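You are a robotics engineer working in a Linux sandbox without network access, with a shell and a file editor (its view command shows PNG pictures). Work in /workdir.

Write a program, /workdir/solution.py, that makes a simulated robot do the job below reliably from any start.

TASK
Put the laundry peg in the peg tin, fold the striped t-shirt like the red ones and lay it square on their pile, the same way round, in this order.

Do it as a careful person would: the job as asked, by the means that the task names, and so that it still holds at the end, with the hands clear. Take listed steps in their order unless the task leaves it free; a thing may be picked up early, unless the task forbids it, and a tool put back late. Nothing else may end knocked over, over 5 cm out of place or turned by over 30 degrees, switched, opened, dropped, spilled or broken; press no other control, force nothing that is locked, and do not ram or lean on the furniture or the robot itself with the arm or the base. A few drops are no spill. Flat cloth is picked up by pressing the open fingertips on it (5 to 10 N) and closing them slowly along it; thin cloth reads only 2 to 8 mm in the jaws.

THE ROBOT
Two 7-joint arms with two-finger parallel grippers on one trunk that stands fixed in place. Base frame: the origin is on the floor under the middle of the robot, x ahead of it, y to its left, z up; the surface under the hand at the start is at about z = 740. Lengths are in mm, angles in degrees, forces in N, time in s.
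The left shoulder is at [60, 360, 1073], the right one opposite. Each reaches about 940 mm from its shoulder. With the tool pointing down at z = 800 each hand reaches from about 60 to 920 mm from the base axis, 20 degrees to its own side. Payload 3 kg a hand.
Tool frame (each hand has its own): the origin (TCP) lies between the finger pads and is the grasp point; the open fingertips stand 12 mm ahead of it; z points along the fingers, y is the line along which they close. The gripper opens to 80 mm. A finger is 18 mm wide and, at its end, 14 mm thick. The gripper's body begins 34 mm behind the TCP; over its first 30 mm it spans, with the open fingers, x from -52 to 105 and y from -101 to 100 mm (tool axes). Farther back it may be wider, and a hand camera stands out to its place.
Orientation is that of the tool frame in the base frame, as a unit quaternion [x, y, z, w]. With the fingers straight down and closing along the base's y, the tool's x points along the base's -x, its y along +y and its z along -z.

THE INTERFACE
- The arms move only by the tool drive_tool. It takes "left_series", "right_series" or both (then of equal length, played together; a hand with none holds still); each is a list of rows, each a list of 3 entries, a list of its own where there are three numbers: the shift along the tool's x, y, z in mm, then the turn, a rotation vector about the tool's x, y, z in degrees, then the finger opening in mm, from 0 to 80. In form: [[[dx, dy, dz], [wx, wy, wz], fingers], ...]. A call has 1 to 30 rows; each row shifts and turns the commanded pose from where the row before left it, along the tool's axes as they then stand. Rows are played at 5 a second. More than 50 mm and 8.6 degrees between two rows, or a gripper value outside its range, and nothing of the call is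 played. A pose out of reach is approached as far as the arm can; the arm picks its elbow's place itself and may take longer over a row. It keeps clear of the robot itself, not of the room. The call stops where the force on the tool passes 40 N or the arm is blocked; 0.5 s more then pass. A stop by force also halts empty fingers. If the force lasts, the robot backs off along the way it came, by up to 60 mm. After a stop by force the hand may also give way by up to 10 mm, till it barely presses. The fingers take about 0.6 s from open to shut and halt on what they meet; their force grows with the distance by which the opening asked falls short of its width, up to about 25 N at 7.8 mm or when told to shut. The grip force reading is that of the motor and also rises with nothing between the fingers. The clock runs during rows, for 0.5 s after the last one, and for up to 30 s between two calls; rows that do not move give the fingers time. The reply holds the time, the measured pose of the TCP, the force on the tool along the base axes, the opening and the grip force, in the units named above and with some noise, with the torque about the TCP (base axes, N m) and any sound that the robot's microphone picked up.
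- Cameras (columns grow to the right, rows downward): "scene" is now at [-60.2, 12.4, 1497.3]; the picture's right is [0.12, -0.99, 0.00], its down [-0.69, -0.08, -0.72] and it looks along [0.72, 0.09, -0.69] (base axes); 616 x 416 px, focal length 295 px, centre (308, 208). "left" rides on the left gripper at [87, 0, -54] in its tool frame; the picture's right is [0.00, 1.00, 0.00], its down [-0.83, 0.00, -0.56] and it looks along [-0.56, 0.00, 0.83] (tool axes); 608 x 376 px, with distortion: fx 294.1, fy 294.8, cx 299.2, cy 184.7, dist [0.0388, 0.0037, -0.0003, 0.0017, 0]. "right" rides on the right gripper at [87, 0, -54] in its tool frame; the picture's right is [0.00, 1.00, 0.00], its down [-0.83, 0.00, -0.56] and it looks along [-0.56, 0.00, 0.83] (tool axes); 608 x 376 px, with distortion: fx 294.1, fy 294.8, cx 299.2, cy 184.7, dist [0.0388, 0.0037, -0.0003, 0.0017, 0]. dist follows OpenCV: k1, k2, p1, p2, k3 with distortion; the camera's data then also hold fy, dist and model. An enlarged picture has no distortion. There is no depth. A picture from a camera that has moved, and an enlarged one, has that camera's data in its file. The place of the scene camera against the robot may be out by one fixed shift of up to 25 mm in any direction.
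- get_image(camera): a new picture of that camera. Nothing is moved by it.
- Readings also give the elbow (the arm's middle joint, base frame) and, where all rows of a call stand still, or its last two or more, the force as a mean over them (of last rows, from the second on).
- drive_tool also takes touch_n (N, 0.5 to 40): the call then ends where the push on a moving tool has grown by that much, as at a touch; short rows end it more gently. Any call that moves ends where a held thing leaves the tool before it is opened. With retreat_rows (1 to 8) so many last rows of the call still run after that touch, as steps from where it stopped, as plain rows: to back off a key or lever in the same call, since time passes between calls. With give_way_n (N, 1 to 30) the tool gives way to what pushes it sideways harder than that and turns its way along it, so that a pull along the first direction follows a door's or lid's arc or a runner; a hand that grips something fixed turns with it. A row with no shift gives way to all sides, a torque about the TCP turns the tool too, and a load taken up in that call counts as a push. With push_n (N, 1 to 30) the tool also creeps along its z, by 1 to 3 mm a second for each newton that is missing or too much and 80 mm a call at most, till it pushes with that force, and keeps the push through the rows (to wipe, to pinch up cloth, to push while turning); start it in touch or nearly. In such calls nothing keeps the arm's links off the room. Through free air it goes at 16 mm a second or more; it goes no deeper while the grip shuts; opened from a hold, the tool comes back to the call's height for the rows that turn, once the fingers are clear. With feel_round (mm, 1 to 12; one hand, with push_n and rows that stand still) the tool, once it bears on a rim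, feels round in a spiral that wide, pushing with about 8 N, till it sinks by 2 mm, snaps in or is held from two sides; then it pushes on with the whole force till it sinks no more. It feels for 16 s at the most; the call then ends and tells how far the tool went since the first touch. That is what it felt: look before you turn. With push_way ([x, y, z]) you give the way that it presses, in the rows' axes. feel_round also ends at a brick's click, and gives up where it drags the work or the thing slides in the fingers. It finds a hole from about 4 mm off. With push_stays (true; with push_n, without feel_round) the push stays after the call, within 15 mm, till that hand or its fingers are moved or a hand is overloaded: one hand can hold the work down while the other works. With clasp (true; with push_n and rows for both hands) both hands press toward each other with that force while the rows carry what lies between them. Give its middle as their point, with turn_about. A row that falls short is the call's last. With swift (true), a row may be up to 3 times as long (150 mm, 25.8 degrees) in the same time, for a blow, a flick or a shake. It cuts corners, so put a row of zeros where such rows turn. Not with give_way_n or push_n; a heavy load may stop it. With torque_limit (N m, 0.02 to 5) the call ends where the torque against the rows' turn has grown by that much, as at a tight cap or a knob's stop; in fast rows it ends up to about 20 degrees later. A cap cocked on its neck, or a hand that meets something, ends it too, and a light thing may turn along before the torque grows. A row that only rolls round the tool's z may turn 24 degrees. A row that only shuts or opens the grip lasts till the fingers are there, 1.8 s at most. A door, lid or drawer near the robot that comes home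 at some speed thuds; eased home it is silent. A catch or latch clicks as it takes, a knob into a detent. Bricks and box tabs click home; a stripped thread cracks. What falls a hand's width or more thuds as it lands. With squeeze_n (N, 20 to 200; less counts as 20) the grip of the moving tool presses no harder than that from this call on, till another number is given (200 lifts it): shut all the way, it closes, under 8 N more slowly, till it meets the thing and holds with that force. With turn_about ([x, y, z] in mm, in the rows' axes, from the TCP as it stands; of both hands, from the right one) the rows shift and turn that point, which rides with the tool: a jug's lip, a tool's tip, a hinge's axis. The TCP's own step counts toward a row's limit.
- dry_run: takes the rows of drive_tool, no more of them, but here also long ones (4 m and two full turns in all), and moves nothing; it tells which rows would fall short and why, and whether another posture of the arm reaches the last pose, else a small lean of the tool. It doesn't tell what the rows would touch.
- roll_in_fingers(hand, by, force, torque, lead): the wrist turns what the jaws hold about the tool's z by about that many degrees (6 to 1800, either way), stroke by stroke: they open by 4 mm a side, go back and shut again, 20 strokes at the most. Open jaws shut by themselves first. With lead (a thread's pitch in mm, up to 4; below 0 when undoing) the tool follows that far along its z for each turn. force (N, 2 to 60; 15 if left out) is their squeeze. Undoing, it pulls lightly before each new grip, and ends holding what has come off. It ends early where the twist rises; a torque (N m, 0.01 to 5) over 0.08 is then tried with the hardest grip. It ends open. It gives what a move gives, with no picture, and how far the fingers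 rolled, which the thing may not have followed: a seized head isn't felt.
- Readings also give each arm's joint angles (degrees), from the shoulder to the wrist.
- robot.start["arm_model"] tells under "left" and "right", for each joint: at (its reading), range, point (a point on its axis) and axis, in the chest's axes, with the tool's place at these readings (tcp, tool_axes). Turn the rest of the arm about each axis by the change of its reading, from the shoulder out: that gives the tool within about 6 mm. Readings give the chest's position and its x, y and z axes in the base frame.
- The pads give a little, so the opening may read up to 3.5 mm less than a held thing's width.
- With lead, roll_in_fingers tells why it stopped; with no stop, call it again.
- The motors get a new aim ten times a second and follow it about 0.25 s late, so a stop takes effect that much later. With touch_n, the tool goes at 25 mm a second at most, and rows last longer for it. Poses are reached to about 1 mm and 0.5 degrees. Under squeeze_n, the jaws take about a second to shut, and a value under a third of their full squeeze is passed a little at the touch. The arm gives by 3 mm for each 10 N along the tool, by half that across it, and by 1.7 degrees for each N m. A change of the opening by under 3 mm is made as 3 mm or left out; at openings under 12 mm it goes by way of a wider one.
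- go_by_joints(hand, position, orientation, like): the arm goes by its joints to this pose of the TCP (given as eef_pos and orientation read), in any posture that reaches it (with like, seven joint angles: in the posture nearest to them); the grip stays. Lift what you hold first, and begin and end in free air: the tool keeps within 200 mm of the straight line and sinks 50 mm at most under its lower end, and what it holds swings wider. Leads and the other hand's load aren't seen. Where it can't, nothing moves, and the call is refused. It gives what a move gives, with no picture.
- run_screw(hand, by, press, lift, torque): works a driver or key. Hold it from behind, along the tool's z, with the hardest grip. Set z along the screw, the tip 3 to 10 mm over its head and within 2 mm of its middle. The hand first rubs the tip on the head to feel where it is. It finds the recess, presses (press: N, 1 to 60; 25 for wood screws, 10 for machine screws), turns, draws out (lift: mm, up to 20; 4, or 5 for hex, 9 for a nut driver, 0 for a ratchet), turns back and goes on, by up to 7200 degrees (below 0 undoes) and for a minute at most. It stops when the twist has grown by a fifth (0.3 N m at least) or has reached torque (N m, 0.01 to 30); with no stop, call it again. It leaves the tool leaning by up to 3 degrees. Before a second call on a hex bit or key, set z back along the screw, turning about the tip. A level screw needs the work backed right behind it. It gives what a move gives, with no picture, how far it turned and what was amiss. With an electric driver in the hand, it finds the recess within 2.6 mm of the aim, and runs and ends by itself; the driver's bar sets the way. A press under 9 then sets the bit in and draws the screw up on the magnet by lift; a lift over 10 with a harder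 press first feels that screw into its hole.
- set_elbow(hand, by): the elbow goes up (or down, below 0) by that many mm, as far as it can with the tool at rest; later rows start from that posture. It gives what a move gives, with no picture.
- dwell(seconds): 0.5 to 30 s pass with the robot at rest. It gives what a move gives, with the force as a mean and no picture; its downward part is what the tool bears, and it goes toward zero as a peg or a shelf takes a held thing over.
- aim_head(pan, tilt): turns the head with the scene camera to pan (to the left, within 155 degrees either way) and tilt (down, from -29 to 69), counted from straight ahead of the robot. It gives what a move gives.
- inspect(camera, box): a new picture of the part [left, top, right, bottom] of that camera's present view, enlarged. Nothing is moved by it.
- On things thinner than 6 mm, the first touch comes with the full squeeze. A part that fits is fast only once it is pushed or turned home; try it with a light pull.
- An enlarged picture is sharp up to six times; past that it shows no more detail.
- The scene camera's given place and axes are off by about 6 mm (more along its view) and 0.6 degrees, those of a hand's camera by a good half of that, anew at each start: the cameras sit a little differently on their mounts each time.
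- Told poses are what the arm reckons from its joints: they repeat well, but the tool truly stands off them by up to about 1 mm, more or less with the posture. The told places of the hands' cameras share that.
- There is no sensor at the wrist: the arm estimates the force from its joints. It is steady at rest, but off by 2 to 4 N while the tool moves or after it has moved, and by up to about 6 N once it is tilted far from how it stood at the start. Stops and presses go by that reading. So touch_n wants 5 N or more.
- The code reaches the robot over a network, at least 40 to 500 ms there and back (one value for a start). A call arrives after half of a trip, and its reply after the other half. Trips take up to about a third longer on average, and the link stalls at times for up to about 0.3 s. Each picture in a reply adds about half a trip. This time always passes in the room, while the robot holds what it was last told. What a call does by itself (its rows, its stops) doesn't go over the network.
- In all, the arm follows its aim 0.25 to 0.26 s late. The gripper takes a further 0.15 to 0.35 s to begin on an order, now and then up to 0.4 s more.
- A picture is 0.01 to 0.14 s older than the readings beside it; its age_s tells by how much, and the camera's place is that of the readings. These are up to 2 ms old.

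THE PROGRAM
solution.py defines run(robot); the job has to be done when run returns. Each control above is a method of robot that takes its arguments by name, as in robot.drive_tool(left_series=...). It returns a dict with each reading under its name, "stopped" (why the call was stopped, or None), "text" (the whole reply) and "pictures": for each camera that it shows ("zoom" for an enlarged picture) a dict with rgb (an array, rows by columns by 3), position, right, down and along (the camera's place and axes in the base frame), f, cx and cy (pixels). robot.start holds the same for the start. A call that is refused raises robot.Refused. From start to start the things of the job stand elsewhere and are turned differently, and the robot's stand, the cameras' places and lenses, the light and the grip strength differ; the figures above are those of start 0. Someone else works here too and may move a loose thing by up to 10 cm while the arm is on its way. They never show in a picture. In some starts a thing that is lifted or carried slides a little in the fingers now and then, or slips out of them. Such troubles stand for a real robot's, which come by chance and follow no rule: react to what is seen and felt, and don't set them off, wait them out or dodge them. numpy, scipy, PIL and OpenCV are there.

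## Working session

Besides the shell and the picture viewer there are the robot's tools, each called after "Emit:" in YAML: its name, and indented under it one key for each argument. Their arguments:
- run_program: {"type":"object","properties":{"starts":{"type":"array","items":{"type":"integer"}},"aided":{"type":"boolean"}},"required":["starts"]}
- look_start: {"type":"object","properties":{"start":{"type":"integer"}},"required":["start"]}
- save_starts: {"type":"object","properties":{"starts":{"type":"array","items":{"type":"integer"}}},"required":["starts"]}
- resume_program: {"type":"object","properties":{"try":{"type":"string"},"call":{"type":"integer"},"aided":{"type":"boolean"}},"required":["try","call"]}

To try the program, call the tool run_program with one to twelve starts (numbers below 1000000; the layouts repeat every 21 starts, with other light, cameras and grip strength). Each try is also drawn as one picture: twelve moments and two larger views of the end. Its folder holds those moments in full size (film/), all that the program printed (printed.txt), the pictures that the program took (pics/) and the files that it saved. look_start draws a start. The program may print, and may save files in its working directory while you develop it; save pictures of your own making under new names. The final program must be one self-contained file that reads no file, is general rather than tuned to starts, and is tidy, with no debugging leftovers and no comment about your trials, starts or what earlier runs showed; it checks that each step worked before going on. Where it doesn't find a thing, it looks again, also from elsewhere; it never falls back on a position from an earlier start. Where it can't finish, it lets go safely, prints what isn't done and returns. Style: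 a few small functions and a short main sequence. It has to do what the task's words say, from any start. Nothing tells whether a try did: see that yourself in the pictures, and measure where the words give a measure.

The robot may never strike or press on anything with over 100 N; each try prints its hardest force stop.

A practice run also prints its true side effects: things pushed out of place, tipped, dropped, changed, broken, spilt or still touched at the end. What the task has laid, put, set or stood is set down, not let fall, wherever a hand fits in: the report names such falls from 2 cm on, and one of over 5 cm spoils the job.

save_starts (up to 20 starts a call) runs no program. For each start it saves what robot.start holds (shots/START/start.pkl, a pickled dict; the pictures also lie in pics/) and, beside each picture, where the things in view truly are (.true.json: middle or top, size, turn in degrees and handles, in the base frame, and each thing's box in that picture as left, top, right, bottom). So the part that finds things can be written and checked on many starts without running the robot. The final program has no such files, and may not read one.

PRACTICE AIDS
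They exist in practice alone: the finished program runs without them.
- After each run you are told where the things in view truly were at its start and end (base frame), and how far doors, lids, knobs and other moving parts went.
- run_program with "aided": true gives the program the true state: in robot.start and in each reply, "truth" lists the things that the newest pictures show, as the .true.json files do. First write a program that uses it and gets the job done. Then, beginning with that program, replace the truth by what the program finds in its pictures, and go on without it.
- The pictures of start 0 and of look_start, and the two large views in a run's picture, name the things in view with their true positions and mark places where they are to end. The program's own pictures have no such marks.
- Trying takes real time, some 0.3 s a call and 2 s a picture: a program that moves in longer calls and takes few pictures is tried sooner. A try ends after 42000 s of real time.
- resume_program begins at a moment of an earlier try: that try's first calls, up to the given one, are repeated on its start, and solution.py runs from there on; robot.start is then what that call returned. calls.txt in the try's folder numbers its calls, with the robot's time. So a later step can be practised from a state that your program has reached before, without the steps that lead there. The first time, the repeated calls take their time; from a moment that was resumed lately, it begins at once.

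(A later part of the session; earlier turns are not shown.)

```bash
cd /workdir; sed -n 1,420p src/d_job.py
```

```text
# ---------------------------------------------------------------- the table

class Table:
    """Where things are: the near edge, the tin, the pile and the free stretch between them."""

    def __init__(self, arms):
        self.tin = self.pile = self.home = None
        park(arms)
        for pan in (0, -25, 25):
            arms.turn_head(pan, 44)
            view = survey(arms)
            self.tin = self.tin or find_box(view, view.blue, 125, 85)
            self.pile = self.pile or find_box(view, view.red, *FOLDED)
            if self.tin and self.pile:
                break
        else:
            raise Trouble('the tin or the pile is not in view')
        if pan:
            arms.turn_head(0, 44)
        self.edge = find_edge(view) + 35
        self.middle = self.free_middle()
        self.edge = find_edge(look_down(arms, self))

    def free_middle(self, wish=0.0):
        """The y nearest to the one wished for that leaves room for the shirt on both sides."""
        lean = np.radians(self.pile.angle)
        low = self.pile.centre[1] + 115 * abs(np.sin(lean)) + 95 * abs(np.cos(lean)) + 225
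        high = self.tin.centre[1] - 45 - 228
        return float(np.clip(wish, low, high)) if low < high else (low + high) / 2

    @property
    def near_hand(self):
        return 'left' if self.middle > 0 else 'right'


def park(arms):
    aims = {hand: in_air(hand, [380, 520 * SIDE[hand], 1100], 0, 80) for hand in SIDE}
    arms.travel(aims)
    for hand, aim in aims.items():
        arms.unwind(hand, aim)


def aside(table, hand, opening=80):
    return in_air(hand, [470, np.clip(table.middle + 450 * SIDE[hand], -520, 520), 1020], -45 * SIDE[hand], opening)


def survey(arms):
    picture = arms.scene([[x, y, TABLE] for x in (470, 1050) for y in (-760, 620)])
    return View(picture, (440, -800), (1080, 620), TABLE + 15, 2.5)


def look_at(arms, hand, spot, height, level, yaw=0.0, half=(220, 240), others=None):
    arms.travel({hand: looking_at(hand, spot, height, yaw), **(others or {})})
    return View(arms.picture(hand), np.subtract(spot, half), np.add(spot, half), level, 2.0 if height > 260 else 1.5)


def look_down(arms, table, height=530, level=TABLE + 5):
    """The whole free stretch from above."""
    hand = table.near_hand
    return look_at(arms, hand, (table.edge + 0.32 * height, table.middle), height, level, half=(0.6 * height, 400),
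                   others={OTHER[hand]: aside(table, OTHER[hand])})


def rise(arms, hands, by=110):
    """Let go and take the hands straight up."""
    arms.move({hand: [raised(arms.now(hand), 0, min(80, arms.width(hand) + 28)), raised(arms.now(hand), by)]
               for hand in hands})


def let_go(arms, table):
    """Bring whatever is still held down on the free stretch, and open."""
    held = arms.holding()
    free = [hand for hand in SIDE if hand not in held]
    if free:
        rise(arms, free, 60)
        arms.travel({hand: aside(table, hand) for hand in free})
    if held:
        apart = 110 * (len(held) - 1)
        spots = {hand: [table.edge + 140, table.middle + apart * SIDE[hand]] for hand in held}
        heights = (max(900, arms.now(held[0]).place[2]), TABLE + 60)
        arms.move({hand: [in_air(hand, spots[hand] + [z], -60 * SIDE[hand]) for z in heights] for hand in held})
        rise(arms, held)


# ---------------------------------------------------------------- the peg

def along(hand, box):
    """The yaw at which the fingers close across the box's length."""
    out = outward(hand, box.centre)
    return out + wrap(box.angle - out, 180)


def seek_peg(arms, table):
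    park(arms)
    return find_peg(survey(arms)) or find_peg(look_down(arms, table))


def pick_peg(arms, table, hand, peg):
    for height in (290, 170):
        view = look_at(arms, hand, peg.centre, height, TABLE + 12, along(hand, peg),
                       others={OTHER[hand]: aside(table, OTHER[hand])})
        peg = find_peg(view)
        if peg is None:
            raise Trouble('the peg is not where it was')
    grasp = in_air(hand, np.append(peg.centre, TABLE + TIPS + 4), along(hand, peg), most=18)
    arms.move({hand: raised(grasp, 28, 46)})
    arms.move({hand: grasp}, touch_n=8)
    arms.carry({hand: [raised(arms.now(hand), 0, 0), raised(grasp, 30)]})


def set_peg_down(arms, hand, spot, floor, yaw):
    aim = in_air(hand, np.append(spot, floor + TIPS + 4), yaw, most=9)
    arms.carry({hand: raised(aim, 40)})
    arms.carry({hand: aim}, touch_n=6)
    arms.move({hand: [raised(arms.now(hand), 0, arms.width(hand) + 14), raised(aim, 100)]})


def peg_in_tin(arms, table):
    view = look_at(arms, 'left', table.tin.centre, 220, TABLE + 14, along('left', table.tin))
    tin = find_box(view, view.blue, 125, 85)
    if tin is None:
        return False
    table.tin = tin
    inside = morph(view.hull(view.blue | (np.hypot(view.x - tin.centre[0], view.y - tin.centre[1]) < 45)),
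                   cv2.MORPH_ERODE, view.size(12))
    return morph(inside & ~view.blue, cv2.MORPH_OPEN, view.size(6)).sum() * view.res ** 2 > 450


def bring_peg_to_tin(arms, table):
    hand = 'left'
    arms.carry({hand: raised(arms.now(hand), 90)})
    for height in (130, 60):
        yaw = along(hand, table.tin)
        arms.carry({hand: in_air(hand, np.append(table.tin.centre - 0.4 * height * way(yaw), TABLE + 50 + height), yaw)},
                   rest=1)
        view = View(arms.picture(hand), table.tin.centre - 220, table.tin.centre + 220, TABLE + 33, 1.5)
        table.tin = find_box(view, view.blue, 125, 85) or table.tin
    set_peg_down(arms, hand, table.tin.centre, TABLE + 4, along(hand, table.tin))


def put_peg_in_tin(arms, table):
    for attempt in range(7):
        try:
            peg = seek_peg(arms, table)
            if peg is None:
                if peg_in_tin(arms, table):
                    return
                move_shirt(arms, table, table.middle + (120 if attempt % 2 == 0 else -100))
            elif np.linalg.norm(peg.centre - shoulder('left')[:2]) < 775:
                pick_peg(arms, table, 'left', peg)
                bring_peg_to_tin(arms, table)
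                if peg_in_tin(arms, table):
                    return
            else:
                pick_peg(arms, table, 'right', peg)
                spot = np.array([table.edge + 48, min(table.middle - 60, -40)])
                arms.carry({'right': [raised(arms.now('right'), 60), in_air('right', np.append(spot, 850), -60)]})
                set_peg_down(arms, 'right', spot, TABLE, -60)
        except Trouble as trouble:
            print('peg:', trouble)
            let_go(arms, table)
    raise Trouble('the peg is not in the tin')


def move_shirt(arms, table, y):
    """Lift the shirt off whatever it covers, and let it down in a heap at this y."""
    hand, x = pinch_corner(arms, table), table.edge + 165
    places = [arms.now(hand).place + [0, 0, 200], [x, y, 1270], [x, y, TABLE + 70]]
    arms.carry({hand: [in_air(hand, place, facing(hand)) for place in places]})
    rise(arms, [hand])


# ---------------------------------------------------------------- opening the shirt

def facing(hand):
    """The yaw at which two hands hold a sheet between them, their cameras outward."""
    return -90.0 * SIDE[hand]


def pinch_corner(arms, table):
    """Take the shirt by the corner that sticks out at its near left."""
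    view = look_down(arms, table)
    tip = farthest_tip(view.points(view.shirt()), way(120), 36)
    hand = 'right' if np.linalg.norm(tip - shoulder('right')[:2]) < 805 else 'left'
    on_pile = np.linalg.norm(tip - table.pile.centre) < 190
    arms.travel({OTHER[hand]: aside(table, OTHER[hand])})
    arms.pinch({hand: on_table(hand, tip, 30 if hand == 'right' else -60)}, 36, height=60 if on_pile else 20)
    return hand


def take_far_corner(arms, table, keeper):
    """Let the shirt hang from one hand, draw it out on the table, and pinch the trailing corner with the other."""
    hand, side, x = OTHER[keeper], SIDE[keeper], table.edge + 135
    places = [np.append(arms.now(keeper).place[:2], max(arms.now(keeper).place[2], TABLE + 145)),
              [x, table.middle - 60 * side, 1300]]
    arms.carry({keeper: [in_air(keeper, place, facing(keeper)) for place in places], hand: aside(table, hand)}, step=70)
    places = [[x, table.middle - 150 * side, 1270], [x, table.middle + 270 * side, 885]]
    arms.carry({keeper: [in_air(keeper, place, facing(keeper)) for place in places]})
    view = look_at(arms, hand, (x, table.middle - 50 * side), 340, TABLE + 5, facing(hand), half=(200, 290))
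    tip = farthest_tip(view.points(view.shirt()), [0, -side], 30)
    arms.pinch({hand: on_table(hand, tip, facing(hand))}, 32)


def sheet(table, x, height, span):
    return {hand: in_air(hand, [x, table.middle + SIDE[hand] * span / 2, TABLE + height], facing(hand)) for hand in SIDE}


def span_of(arms):
    return np.linalg.norm(arms.now('left').place - arms.now('right').place)


def hang_taut(arms, table):
    """Lift the shirt with both hands, draw it taut and see how it hangs."""
    x, height = table.edge + 150, 475
    aims = sheet(table, x, height, max(span_of(arms) - 5, 270))
    arms.carry({hand: [raised(arms.now(hand), 70), aim] for hand, aim in aims.items()})
    arms.carry(sheet(table, x, height, 560), step=10, touch_n=5)
    span = span_of(arms)
    low, high = (TABLE, table.middle - span / 2 - 100), (TABLE + height - 20, table.middle + span / 2 + 100)
    picture = arms.scene([[x, y, z] for z in (low[0], high[0] + 60) for y in (low[1], high[1])])
    return Hang(View(picture, low, high, x, 2.5, upright=True), arms.now('left').place, span)


TAKES = [('hem', (148, 7), (0.7, -0.7), 0),             # places on the rim to move a hand to: the part, its (u, v),
         ('sleeve', (186, 358), (0.57, 0.82), 0),       # the way out of the cloth, and how much worse it serves
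         ('sleeve', (140, 384), (0.43, 0.9), 30),
         ('sleeve', (100, 399), (0.36, 0.93), 70)]


def nearest_grip(own):
    """Which part of the shirt this (u, v) is nearest to, on which side, and how near."""
    side = np.sign(own[0]) or 1.0
    gaps = {part: np.linalg.norm(own * [side, 1] - grip) for part, grip in GRIPS.items()}
    part = min(gaps, key=gaps.get)
    return part, side, gaps[part]


def sleeve_hand(hang):
    """The hand that has the sleeve, if the shirt hangs by a sleeve and the hem corner on the same side."""
    parts, sides, gaps = zip(*map(nearest_grip, hang.ends))
    near = [gap < 80 or (abs(u) > 75 and v > 360) for gap, (u, v) in zip(gaps, hang.ends)]
    if parts[0] != parts[1] and sides[0] == sides[1] and all(near):
        return 'left' if parts[0] == 'sleeve' else 'right'
    return None


def next_grip(hang):
    """The hand that keeps its hold, and the free-hanging (s, d) for the other, with the way out of the cloth there."""
    options = []
    ring = 20 * way(np.arange(0, 360, 45)).T
    for keeper, at in (('left', 0), ('right', hang.span)):
        kept, kept_side, gap = nearest_grip(hang.grips[keeper])
        for (part, own, out, worse), side in ((take, side) for take in TAKES for side in (1, -1)):
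            place, beyond = (hang.place((own + mm * np.array(out)) * [side, 1]) for mm in (0, 20))
            if place[1] > 130 and abs(place[0] - at) > 130 and hang.layers(place + ring).max() < 2:
                cost = worse + (gap if kept == 'hem' else 30 + 3 * gap) + 150 * (part == kept or side != kept_side)
                options.append((cost, keeper, place, beyond - place))
    return min(options, key=lambda option: option[0])[1:] if options else None


def regrip(arms, table, hang, keeper, place, out):
    """Lay the hanging part on the table, trailing toward the robot, and move one hand to this place on it."""
    hand, span = OTHER[keeper], hang.span - 25
    x = min(table.edge + max(hang.depth, place[1] + 30), *(farthest_x(h, table.middle + SIDE[h] * span / 2, 860) for h in SIDE))
    start, end = sheet(table, x - hang.depth - 25, hang.depth + 25, span), sheet(table, x, 85, span)
    arms.carry({h: [start[h], end[h]] for h in SIDE})
    rise(arms, [hand], 60)
    expected = np.array([x + 45 - place[1], table.middle + span * (0.5 - place[0] / hang.span)])
    view = look_at(arms, hand, (table.edge + 110, expected[1]), 340, TABLE + 5, facing(hand), half=(190, 260))
    spot = farthest_tip(view.points(view.shirt()), -out[::-1], 34, expected)
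    spot[0] = max(spot[0], table.edge + 22)
    arms.pinch({hand: on_table(hand, spot, heading(arms.now(keeper).place[:2] - spot))}, 32)


def change_grip(arms, table, hang):
    """Move one hand to a better place on the shirt, or just let it go if none is in sight."""
    choice = next_grip(hang) if hang.misfit < MISFIT else None
    if choice:
        regrip(arms, table, hang, *choice)
    else:
        keeper = min(SIDE, key=lambda hand: nearest_grip(hang.grips[hand])[2] if hang.misfit < MISFIT else arms.width(hand))
        arms.move({OTHER[keeper]: raised(arms.now(OTHER[keeper]), 0, 40)}, rest=2)


def hold_one_side(arms, table):
    """Take the shirt up and change grips till it hangs by one side. Returns how it hangs and the number of changes."""
    changes = 0
    while not arms.late():
        held = arms.holding()
        try:
            if not held:
                pinch_corner(arms, table)
            elif len(held) == 1:
                take_far_corner(arms, table, held[0])
            else:
                hang = hang_taut(arms, table)
                if hang.misfit < MISFIT and sleeve_hand(hang):
                    return hang, changes
                change_grip(arms, table, hang)
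        except Slip:
            free_empty_hands(arms)
        changes += 1
    raise Trouble('the shirt does not come to lie flat')


def free_empty_hands(arms):
    empty = [hand for hand in SIDE if not arms.holds(hand)]
    if empty:
        rise(arms, empty, 70)


# ---------------------------------------------------------------- folding

def in_turn(*aims):
    return {hand: [both[hand] for both in aims] for hand in aims[0]}


def fold_over(arms, creases, reaches, height, pose):
    """Carry the held edge over the crease and let go. For each hand: a point of the crease, and the way on from it."""
    def aims(ahead, up, beyond=0, lift=0, opening=None):
        places = {hand: np.append(creases[hand] + ahead * reach + beyond * unit(reach),
                                  TABLE + TIPS + height + up * np.linalg.norm(reach) + lift) for hand, reach in reaches.items()}
        return {hand: aim._replace(opening=opening) for hand, aim in pose(places, up == 0).items()}
    short = -0.8 * height
    gap = 17 + max(map(arms.width, SIDE))
    arms.carry(in_turn(aims(-1, 0.03), aims(-0.6, 0.52), aims(0, 0.8), aims(0.55, 0.55), aims(1, 0, short, 4)), step=35)
    arms.move(in_turn(*[aims(1, 0, short, 0, gap)] * 3, aims(1, 0, short + 26), aims(1, 0, short + 34, 100)), step=35)


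def fold_side(arms, lie, grips, side):
    """Fold the side that is held at these (u, v) over onto the shirt."""
    inward, turn = -side * lie.axes[0], wrap(lie.angle - 90, 180)

    def pose(places, down):
        return {hand: Aim(place, upright(facing(hand) + turn, -14, heading(inward))) if down
                else in_air(hand, place, facing(hand) + turn, most=20) for hand, place in places.items()}
    fold_over(arms, {hand: lie.place([side * CREASE, v]) for hand, (_, v) in grips.items()},
              {hand: (u - CREASE) * inward for hand, (u, _) in grips.items()}, 14, pose)


JAW = 40.0                         # the opening for taking an edge


def lay_across(arms, table, hang, exact):
    """Lay the shirt down toward the robot and fold the side that is held back over it."""
    sleeve = sleeve_hand(hang)
    side, hem = SIDE[sleeve], OTHER[sleeve]
    u = {hand: GRIPS[part][0] if exact else np.clip(abs(hang.grips[hand][0]), 120, CORNERS[part][0] - 20)
         for hand, part in ((hem, 'hem'), (sleeve, 'sleeve'))}
    run = np.sqrt((span_of(arms) - 14) ** 2 - (u[sleeve] - u[hem]) ** 2)
    grips = {hem: (u[hem], GRIPS['hem'][1]), sleeve: (u[sleeve], GRIPS['hem'][1] + run)}
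    y = table.free_middle(30 * side - 20) - side * LENGTH / 2
    far = min(farthest_x(hand, y + side * v, 895) for hand, (_, v) in grips.items())
    x = min(table.edge + CREASE + 20, far - 240,
            farthest_x(sleeve, y + side * GRIPS['sleeve'][1], 832) - GRIPS['sleeve'][0] - JAW / 2)
    lie, paths = Lie((x, y), 90 * side), {}
    for hand, (u, v) in grips.items():
        end = np.append(lie.place([-lie.far * (u - 6), v]), TABLE + TIPS + 20)
        top = np.array([min(far, x + 285), end[1], TABLE + TIPS + 262 + u])
        paths[hand] = [in_air(hand, place, facing(hand)) for place in (top, top, top, (top + end) / 2, end)]
    arms.carry(paths)
    fold_side(arms, lie, grips, -lie.far)
    return lie


def pinch_far_side(arms, lies):
    """Take the far edge by the sleeve and by the hem. Returns the part that each hand has."""
    sleeve = 'left' if lies['sleeve'].axes[1, 1] > 0 else 'right'
    parts, aims, inward = {sleeve: 'sleeve', OTHER[sleeve]: 'hem'}, {}, {}
    for hand, part in parts.items():
        lie, (u, v) = lies[part], GRIPS[part]
        aims[hand] = on_table(hand, lie.place([lie.far * (u + JAW / 2), v]), facing(hand) + wrap(lie.angle - 90, 180))
        inward[hand] = -lie.far * lie.axes[0]
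    arms.pinch(aims, JAW, inward=inward)
    return parts


def lies_true(lie, lies):
    """Whether the far corners are where the near crease says they should be."""
    hem, sleeve = (lie.own(lies[part].place(corner * [lie.far, 1])) * [lie.far, 1] - corner for part, corner in CORNERS.items())
    return np.all(np.abs(hem) < [30, 35]) and np.all(np.abs(sleeve + [9, 10]) < [36, 50])


def fold_sides(arms, table):
    """Turn the shirt over till it lies flat on its front, and fold both sides in. Returns the collar's heading."""
    while True:
        hang, changes = hold_one_side(arms, table)
        exact = changes == 0 and max(nearest_grip(own)[2] for own in hang.ends) < 50
        try:
            guess = lay_across(arms, table, hang, exact)
            view = look_down(arms, table)
            mask = view.shirt()
            lies = {part: corner_lie(view.points(mask), guess, part) for part in CORNERS}
            flat = flatness(view, mask, lies)
            if flat < 0.22:
                continue
            lie, crooked = near_crease(view.points(mask), guess)
            parts = pinch_far_side(arms, lies)
            if exact and hang.front and flat > 0.55 and crooked < 16 and lies_true(lie, lies):
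                grips = {hand: (abs(lie.own(arms.now(hand).place[:2])[0]), 1.025 * GRIPS[part][1] - 4) for hand, part in parts.items()}
                fold_side(arms, lie, grips, lie.far)
                return lie.angle
        except Slip:
            free_empty_hands(arms)


def pinch_right_end(arms, points, box, far, inset, height):
    """Take both corners of the folded shirt's right end, this far in. Returns where each hand then is."""
    lie, spots = Lie(box.centre, 90 + wrap(box.angle - 90, 180)), {}
    u, v = lie.own(points).T
    for hand, across in ((far, APART / 2), (OTHER[far], -APART / 2)):
        end = v[np.abs(u - across + 8 * np.sign(across)) < 14].min(initial=25 - box.length / 2)
        spots[hand] = lie.place([across, end + inset])
    opening = inset + 15
    aims = side_by_side(far, {hand: np.append(spot - opening / 2 * lie.axes[1], TABLE + TIPS) for hand, spot in spots.items()})
    park(arms)
    arms.travel({hand: raised(aim._replace(place=aim.place + [0, 130 * SIDE[hand], 0]), 130) for hand, aim in aims.items()})
    arms.pinch(aims, opening, height, dict.fromkeys(SIDE, lie.axes[1]))
    return spots
```

```bash
cd /workdir; sed -n 420,600p src/d_job.py; cat dev/x.py dev/e11.py dev/wrap.py dev/names.py
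```

```text
def fold_in_half(arms, table, angle):
    """Fold the right half of the strip onto the left one. Returns whether the collar half is then on top."""
    view = look_down(arms, table, 480, TABLE + 8)
    points = view.points(view.shirt())
    strip = outline_of(points, angle)
    if strip.length < 385 or abs(strip.width - FOLDED[1]) > 30:
        raise Trouble('the sides are not folded neatly')
    collar_on_top, leftward = way(angle)[1] < 0, way(90 + wrap(strip.angle - 90, 180))
    spots = pinch_right_end(arms, points, strip, 'right', 30, 13)
    crease = strip.centre + (strip.length / 2 - (FOLDED[0] + 2 if collar_on_top else FOLDED[0] - 16)) * way(strip.angle)
    reaches = {hand: (crease - spot) @ leftward * leftward for hand, spot in spots.items()}
    fold_over(arms, {hand: spots[hand] + reaches[hand] for hand in SIDE}, reaches, 22,
              lambda places, down: side_by_side('right', places))
    return collar_on_top


# ---------------------------------------------------------------- stacking

def look_at_pile(arms, table, level):
    return look_at(arms, 'right', table.pile.centre, 400, level, half=(260, 280), others={'left': aside(table, 'left')})


def find_pile(arms, table, covered=False):
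    """See where the pile stands now. Its angle is the heading of its collar end."""
    for _ in range(2):
        view = look_at_pile(arms, table, TABLE + 34)
        box = find_box(view, view.footprint(view.red | (covered and view.shirt()), 24), *FOLDED)
        if box:
            collar = table.pile.angle + wrap(box.angle - table.pile.angle, 180) if table.home else collar_heading(view, box)
            table.pile = Box(box.centre + ((FOLDED[0] - box.length) / 2 + 2) * way(box.angle), *FOLDED, collar)
            return table.pile
        park(arms)
        view = survey(arms)
        box = find_box(view, view.red | (covered and view.shirt()), *FOLDED)
        table.pile = table.pile._replace(centre=(box or table.pile).centre)
    raise Trouble('the pile is not in view')


def draw_pile_near(arms, table, spot):
    """Press the open fingertips on the pile and draw it over the table to where both hands reach it."""
    table.home = table.home or find_pile(arms, table)
    for _ in range(3):
        yaw = wrap(table.pile.angle, 180)
        start, end = on_table('right', table.pile.centre, yaw), on_table('right', spot, 10)
        arms.travel({'right': [raised(start, PILE_TOP - TABLE + z, 80) for z in (100, 30, 4)]})
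        for _ in range(4):
            arms.move({'right': [arms.now('right')] * 5}, push_n=16)
            if arms.readings['right_contact_force'][2] > 8:
                break
        table.pile = table.pile._replace(centre=spot, angle=table.pile.angle + 10 - yaw)
        arms.move({'right': raised(end, arms.now('right').place[2] - end.place[2])}, step=14, push_n=16)
        rise(arms, ['right'])
        if np.linalg.norm(find_pile(arms, table).centre - spot) < 35:
            return
    raise Trouble('the pile does not come within reach of both hands')


PUSH = (18, 0, 15.5)


def push_pile(arms, pile, side, distance, turn):
    """Push the pile along an arc with both fingertips at its foot; side is the push's heading against the pile's."""
    def pile_at(share):
        return pile._replace(centre=pile.centre + share * distance * way(pile.angle + side + share * turn / 2),
                             angle=pile.angle + share * turn)

    def aim(share, back, up=0):
        toward = pile_at(share).angle + side
        spot = pile_at(share).centre - (FOLDED[int(side % 180 != 0)] / 2 + 12 + back) * way(toward)
        return Aim(np.append(spot, TABLE + PUSH[2] + up), upright(toward + PUSH[1], PUSH[0], toward), 80)
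    arms.travel({'right': [Aim(aim(0, 30, 150).place, upright(45)), aim(0, 30, 120), aim(0, 30, 30)]})
    arms.move({'right': aim(0, 28)}, rest=1)
    try:
        arms.move({'right': [aim(share, 0) for share in np.linspace(0, 1, 4)]}, step=16)
    except Trouble as trouble:
        print('pile:', trouble)
    done = min(np.linspace(0, 1, 21), key=lambda share: np.linalg.norm(aim(share, 0).place - arms.now('right').place))
    arms.travel({'right': [aim(done, 30, 6), aim(done, 35, 120), Aim(aim(done, 35, 150).place, upright(45))]})
    return pile_at(done)


def push_pile_home(arms, table, covered):
    """Push the pile back to its place: once from its side and once from its end, which share the turn."""
    for _ in range(3):
        pile, home = table.pile, table.home
        turn, share = wrap(home.angle - pile.angle), 0.5
        if np.linalg.norm(home.centre - pile.centre) < 30 and abs(turn) < 18:
            return
        for _ in range(6):
            ways = way(pile.angle + np.array([share * turn / 2 - 90, (1 + share) * turn / 2]))
            across, ahead = np.linalg.solve(ways, home.centre - pile.centre)
            share = abs(across) / (abs(across) + abs(ahead) + 1)
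        for side, distance, part in ((-90, across, share), (0, ahead, 1 - share)):
            if abs(distance) > 12:
                table.pile = push_pile(arms, table.pile, side + 180 * (distance < 0), abs(distance), part * turn)
        find_pile(arms, table, covered)
    raise Trouble('the pile is not back in its place')


def carry_to_pile(arms, points, packet, pile, collar_on_top):
    """Lift the folded shirt by its crease, turn its collar half the pile's way and draw it down onto the pile."""
    far, inset = 'right' if collar_on_top == (abs(wrap(pile.angle)) < 90) else 'left', 26
    spots = pinch_right_end(arms, points, packet, far, inset, 19)
    start, axis = (spots['left'] + spots['right']) / 2, heading(spots[far] - spots[OTHER[far]])
    end = pile.centre + (inset - 4 - packet.length / 2) * way(pile.angle)
    across, hang = wrap(pile.angle, 180) + 90 * SIDE[far], packet.length - inset

    def aims(middle, axis, z):
        return side_by_side(far, {hand: np.append(middle + half * way(axis), z + TIPS)
                                  for hand, half in ((far, APART / 2), (OTHER[far], -APART / 2))})

    def over(run, up, lean=0, opening=None):
        return {hand: Aim(aim.place, tilt(lean, pile.angle) * aim.turn, opening)
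                for hand, aim in aims(end + run * way(pile.angle), across, PILE_TOP + up).items()}
    top, turn = end + (hang + 25) * way(pile.angle), wrap(across - axis)
    arms.carry(in_turn(aims(start + [0, 30], axis, TABLE + 100), aims(start + [0, 30], axis + 0.25 * turn, TABLE + 195),
                       aims(0.75 * start + 0.25 * top, axis + 0.55 * turn, PILE_TOP + hang + 25),
                       over(hang + 25, hang + 22)), step=30, rest=3)
    arms.carry(in_turn(over(hang - 8, hang - 25), over(hang / 2, hang / 2 - 8), over(35, 36, 12), over(0, 18, 20)), step=28)
    gap = 20 + max(map(arms.width, SIDE))
    arms.move(in_turn(*[over(-9, 16, 20, gap)] * 3, over(-24, 60, 20), over(-30, 130)), step=35)
    arms.travel({hand: Aim(arms.now(hand).place + [0, 130 * SIDE[hand], 60], arms.now(hand).turn) for hand in SIDE})
    park(arms)


def lay_on_pile(arms, table, collar_on_top):
    view = look_down(arms, table, 400, TABLE + 16)
    packet = outline_of(view.points(view.shirt()), 90)
    if abs(packet.length - FOLDED[0]) > 35 or abs(packet.width - FOLDED[1]) > 35:
        raise Trouble('the shirt is not folded neatly')
    draw_pile_near(arms, table, np.array([min(table.edge + 122, 650), min(-240, packet.centre[1] - packet.length / 2 - 175)]))
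    view = look_at(arms, 'left', packet.centre, 400, TABLE + 16, others={'right': aside(table, 'right')})
    points = view.points(view.shirt())
    carry_to_pile(arms, points, outline_of(points, 90), table.pile, collar_on_top)


def lies_square(arms, table):
    view = look_at_pile(arms, table, PILE_TOP + 14)
    points = view.points(view.footprint(view.shirt(), 12))
    return overhang(outline_of(points, table.pile.angle), table.pile) < 27


def covers_pile(arms, table):
    view = look_at_pile(arms, table, PILE_TOP)
    own = Lie(table.pile.centre, table.pile.angle).own(view.points(morph(view.cloth, cv2.MORPH_OPEN, view.size(10))))
    return np.all(np.abs(own) < np.add(FOLDED[::-1], 60) / 2, axis=1).sum() * view.res ** 2 > 600


def fold_and_stack(arms, table):
    done = False
    while not done and not arms.late():
        try:
            lay_on_pile(arms, table, fold_in_half(arms, table, fold_sides(arms, table)))
            done = lies_square(arms, table)
        except Trouble as trouble:
            print('shirt:', trouble)
            let_go(arms, table)
        if table.home:
            covered = done or covers_pile(arms, table)
            if covered and not done and not arms.late():
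                move_shirt(arms, table, table.middle + 80)
                covered = False
                find_pile(arms, table)
            push_pile_home(arms, table, covered)
    if not done:
        raise Trouble('the shirt does not lie neatly folded on the pile')


def run(robot):
    arms = Arms(robot)
    try:
        table = Table(arms)
        put_peg_in_tin(arms, table)
        table.middle = table.free_middle()
        fold_and_stack(arms, table)
    except Trouble as trouble:
        print('Not done:', trouble)
    park(arms)

import os
LIMIT = 330
_N = int(os.getcwd().split('start')[-1].split('_')[0]) if 'start' in os.getcwd() else 0
def snap(arms, corners, name):
    cv2.imwrite(f"v{_S['n']:02d}z_{name}{_S['calls']}.png", arms.scene(corners)['rgb'][..., ::-1])
_carry = Arms.carry
def _peeking(self, paths, **options):
    r = _carry(self, paths, **options)
    if _S.get('where') == 'carry_to_pile':
        p = self.now('right').place
        snap(self, [p + [0, y, z] for y in (-180, 330) for z in (-300, 60)], 'peek')
    return r
Arms.carry = _peeking
_fold_in_half = fold_in_half
def fold_in_half(*a):
    global LIMIT
    LIMIT = 420
    return _fold_in_half(*a)
if _N % 2: SHUTTING = [(0.35, 0.65, 1.0)] * 2

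import os
LIMIT = 260
_N = int(os.getcwd().split('start')[-1].split('_')[0]) if 'start' in os.getcwd() else 0
def reds():
    return [(np.round(t['centre'][:2]).astype(int).tolist(), int(wrap(t['yaw'] + 90, 180))) for t in _S['truth'] or [] if t['name'].startswith('folded')]
def _pinch(self, aims, opening, height=10, inward=None):
    self.move({hand: [raised(aim, z, 0) for z in (85, 65)] for hand, aim in aims.items()})
def _carry(self, paths, **options):
    for leg in range(len(paths['left'])): self.move({h: p[leg] for h, p in paths.items()}, step=30)
def dev_run(robot):
    global PUSH
    arms = Arms(robot)
    try:
        table = Table(arms); put_peg_in_tin(arms, table); table.middle = table.free_middle()
        Arms.pinch, Arms.carry = _pinch, _carry
        for k, PUSH in enumerate([(18, 0, 15.5), (18, 0, 15.5), (0, 0, 15)]):
            packet = Box(np.array([min(table.edge + 112, 660), table.middle + 100]), *FOLDED, 90)
            draw_pile_near(arms, table, np.array([min(table.edge + 122, 650), min(-240, packet.centre[1] - packet.length / 2 - 175)]))
            print('home', np.round(np.hstack(table.home)), 'near', np.round(np.hstack(table.pile)), reds())
            if k < 2:
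                points = packet.centre + np.stack(np.meshgrid(np.arange(-94, 95, 4), np.arange(-114, 115, 4)), -1).reshape(-1, 2)
                carry_to_pile(arms, points, packet, table.pile, k == 0)
            push_pile_home(arms, table, False)
            print('  back', PUSH, np.round(np.hstack(table.pile)), reds())
    except Trouble as trouble:
        print('Not done:', trouble)
    park(arms)


# ================= development logging =================
import os, time, pickle, functools, traceback
_LOG = open('log.txt', 'w'); _T0 = time.time(); _S = {'n': 0, 'calls': 0, 't': 0.0, 'truth': None, 'depth': 0}
START = int(os.getcwd().split('start')[-1].split('_')[0]) if 'start' in os.getcwd() else 0
class TimeUp(BaseException): pass
def _f(x):
    if isinstance(x, (Arms, Table, View)): return '.'
    if isinstance(x, Hang): return f'Hang(span {x.span:.0f} mis {x.misfit:.2f} {x.ends.round().astype(int).tolist()} depth {x.depth:.0f} front {x.front})'
    if isinstance(x, Lie): return f'Lie({_f(x.origin)},{x.angle:.1f})'
    if isinstance(x, Aim): return f'Aim({_f(x.place)})'
    if isinstance(x, np.ndarray): return str(np.round(x.astype(float), 1).tolist()) if x.size < 9 else '[..]'
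    if isinstance(x, (float, np.floating)): return f'{x:.2f}'
    if isinstance(x, (tuple, list)): return '(' + ','.join(map(_f, x)) + ')'
    if isinstance(x, dict): return '{' + ','.join(f'{k[0]}:{_f(v)}' for k, v in x.items()) + '}'
    return str(x)
def log(*a): print('  ' * _S['depth'] + ' '.join(map(_f, a)), file=_LOG, flush=True)
_call = Arms.call
def _logged_call(self, control, **kw):
    if _S['t'] > globals().get('LIMIT', 1e9): raise TimeUp()
    r = _call(self, control, **kw); _S['calls'] += 1; _S['t'] = r.get('time_s', _S['t'])
    if control in ('get_image', 'inspect'):
        _S['truth'] = r.get('truth'); _S['pic'] = next(iter(r['pictures'].values()))
        for t in r.get('truth') or []:
            if t['name'].startswith('striped'): log('  truth', t['centre'], t.get('own_corners'), 'neck', t.get('neck'), 'open', t.get('lies_open'), 'top', t.get('top_z'), {k + ' ': v for k, v in t.items() if k not in ('name', 'centre', 'own_corners', 'neck', 'lies_open', 'top_z', 'box')})
    else:
        hs = [h for h in SIDE if h + '_series' in kw]
        log(f"#{_S['calls']} t{r['time_s']} r{time.time() - _T0:.0f}", *[k for k in kw if 'series' not in k], *[f"{h[0].upper()}{np.round(r[h + '_eef_pos']).astype(int).tolist()} F{np.round(r[h + '_contact_force']).astype(int).tolist()} w{r[h + '_width']} g{r[h + '_grasp_force']:.0f} q{np.round(r[h + '_joint angles']).astype(int).tolist()}".replace(', ', ',') for h in hs], r['stopped'] or '')
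    return r
Arms.call = _logged_call
_move = Arms.move
def _checked_move(self, paths, *a, **k):
    r = _move(self, paths, *a, **k)
    for h, p in paths.items():
        p = p if isinstance(p, Aim) else p[-1]; n = self.now(h)
        d, t = np.linalg.norm(p.place - n.place), np.degrees((p.turn.inv() * n.turn).magnitude())
        if not r and 'push_n' not in k and (d > 8 or t > 5): log('SHORT', h, round(d), round(t), p.place)
    return r
Arms.move = _checked_move
_vinit = View.__init__
def _logged_view(self, picture, *a, **k):
    _S['n'] += 1; self.n = _S['n']; name = f"v{_S['n']:02d}_{_S.get('where', '')}"; self.name = name
    pickle.dump((picture, a, k, _S['truth']), open(name + '.pkl', 'wb')); log('  view', name)
    _vinit(self, picture, *a, **k)
    cv2.imwrite(name + '.png', self.rgb[::-1, ::-1, ::-1])
View.__init__ = _logged_view
def _traced(name, where=True):
    fn = globals()[name]
    @functools.wraps(fn)
    def g(*a, **k):
        old = _S.get('where', '')
        if where: log('>', name, *a); _S['where'] = name; _S['depth'] += 1
        try: r = fn(*a, **k)
        except Trouble as e: log('! ', name, e); raise
        finally:
            if where: _S['depth'] -= 1; _S['where'] = old
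        if r is not None: log('<', name, r)
        return r
    globals()[name] = g
for _n in TRACE_STEPS.split():
    if _n in globals(): _traced(_n)
for _n in TRACE_VALUES.split():
    if _n in globals(): _traced(_n, False)
_run = run
def run(robot):
    try: (globals().get('dev_run') or _run)(robot)
    except TimeUp: log('TIME UP'); print('TIME UP')
    except Exception: log(traceback.format_exc()); print(traceback.format_exc()[-600:])
    print('sim time', _S['t'])

TRACE_STEPS = '''put_peg_in_tin seek_peg pick_peg set_peg_down peg_in_tin bring_peg_to_tin move_shirt pinch_corner take_far_corner hang_taut regrip lay_across fold_side pinch_far_side fold_sides fold_in_half find_pile lay_on_pile let_go pinch_right_end draw_pile_near push_pile push_pile_home carry_to_pile lies_square covers_pile'''
TRACE_VALUES = '''find_peg find_box find_edge flatness outline_of next_grip sleeve_hand near_crease overhang lies_true collar_heading'''
```

```bash
cd /workdir; ls runs | tail -30; cat dev/story.py dev/short.py; ls runs/021* | head -40
```

```text
019_start30
019_start31
019_start32
019_start34
019_start36
019_start37
020_start0
020_start1
020_start10
020_start14
020_start15
020_start16
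020_start17
020_start2
020_start20
020_start3
020_start8
020_start9
021_start106
021_start108
021_start110
021_start111
021_start113
021_start115
021_start117
021_start119
021_start122
021_start123
021_start124
021_start125
import sys,re
for path in sys.argv[1:]:
    print('=====',path)
    t='0'; started=False; v=''; w=''
    for line in open(path+'/log.txt'):
        s=line.strip()
        m=re.match(r'#(\d+) t([\d.]+)',s)
        if m: t=f'#{m[1]}/{float(m[2]):.0f}'; w=' '.join(a+'/'+b for a,b in re.findall(r' w([\d.]+) g(\d+)',s))
        if s.startswith('view'): v=s.split()[1][:3]
        if s.startswith('> pinch_corner'): started=True
        if not started: continue
        s=re.sub(r'\.00','',s).replace(', ',',')
        if s.startswith('< hang_taut'): print(' ',t,v,s[17:-1].replace('front False','b').replace('front True','F').replace('span ','').replace('mis ','').replace('depth ','d'),w)
        elif s.startswith('> regrip'): print(' ',t,'regrip keep',s.split(')')[-1].split('[')[0])
        elif s.startswith('> lay_across'): print(' ',t,'LAY',s.split()[-1])
        elif re.match('> (take_far|pinch_corner|fold_in_half|lay_on_pile|carry_to|move_shirt|let_go)',s): print(' ',t,s[2:].replace('. ','')[:30])
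        elif re.match('< (flatness|near_crease|lies_true|outline_of|overhang|find_pile|covers|lies_sq)',s): print(' ',t,v,s[2:])
        elif s.startswith('< pinch_far_side'): print(' ',t,'pinched',w)
        elif s.startswith('!') and 'fold_sides' not in s: print(' ',t,'!!!!',s[3:70],w)
import sys,re
for line in open(sys.argv[1]):
    s=line.rstrip()
    if len(sys.argv)<3: s=re.sub(r' q\[.*?\]','',s)
    s=re.sub(r'\.00','',s); s=re.sub(r'stopped in row (\d+) \((\w+) hand\): (the \w+ \w+ \w+ \w+ \w+).*',r'STOP\1 \2 \3',s)
    s=re.sub(r' r\d+ ',' ',s); s=s.replace(', ',',').replace('swift','sw')
    s=re.sub(r'^ +',lambda m:' '*(len(m.group())//2),s)
    print(s[:230])
runs/021_start106:
calls.txt
film
film.png
log.txt
pics
printed.txt
solution.py
v01_.pkl
v01_.png
v02_.pkl
v02_.png
v03_seek_peg.pkl
v03_seek_peg.png
v04_pick_peg.pkl
v04_pick_peg.png
v05_pick_peg.pkl
v05_pick_peg.png
v06_seek_peg.pkl
v06_seek_peg.png
v07_pick_peg.pkl
v07_pick_peg.png
v08_pick_peg.pkl
v08_pick_peg.png
v09_bring_peg_to_tin.pkl
v09_bring_peg_to_tin.png
v10_bring_peg_to_tin.pkl
v10_bring_peg_to_tin.png
v11_peg_in_tin.pkl
v11_peg_in_tin.png
v12_find_pile.pkl
v12_find_pile.png
v13_find_pile.pkl
v13_find_pile.png
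v14_find_pile.pkl
v14_find_pile.png
v15_find_pile.pkl
v15_find_pile.png
v16_find_pile.pkl
v16_find_pile.png
```

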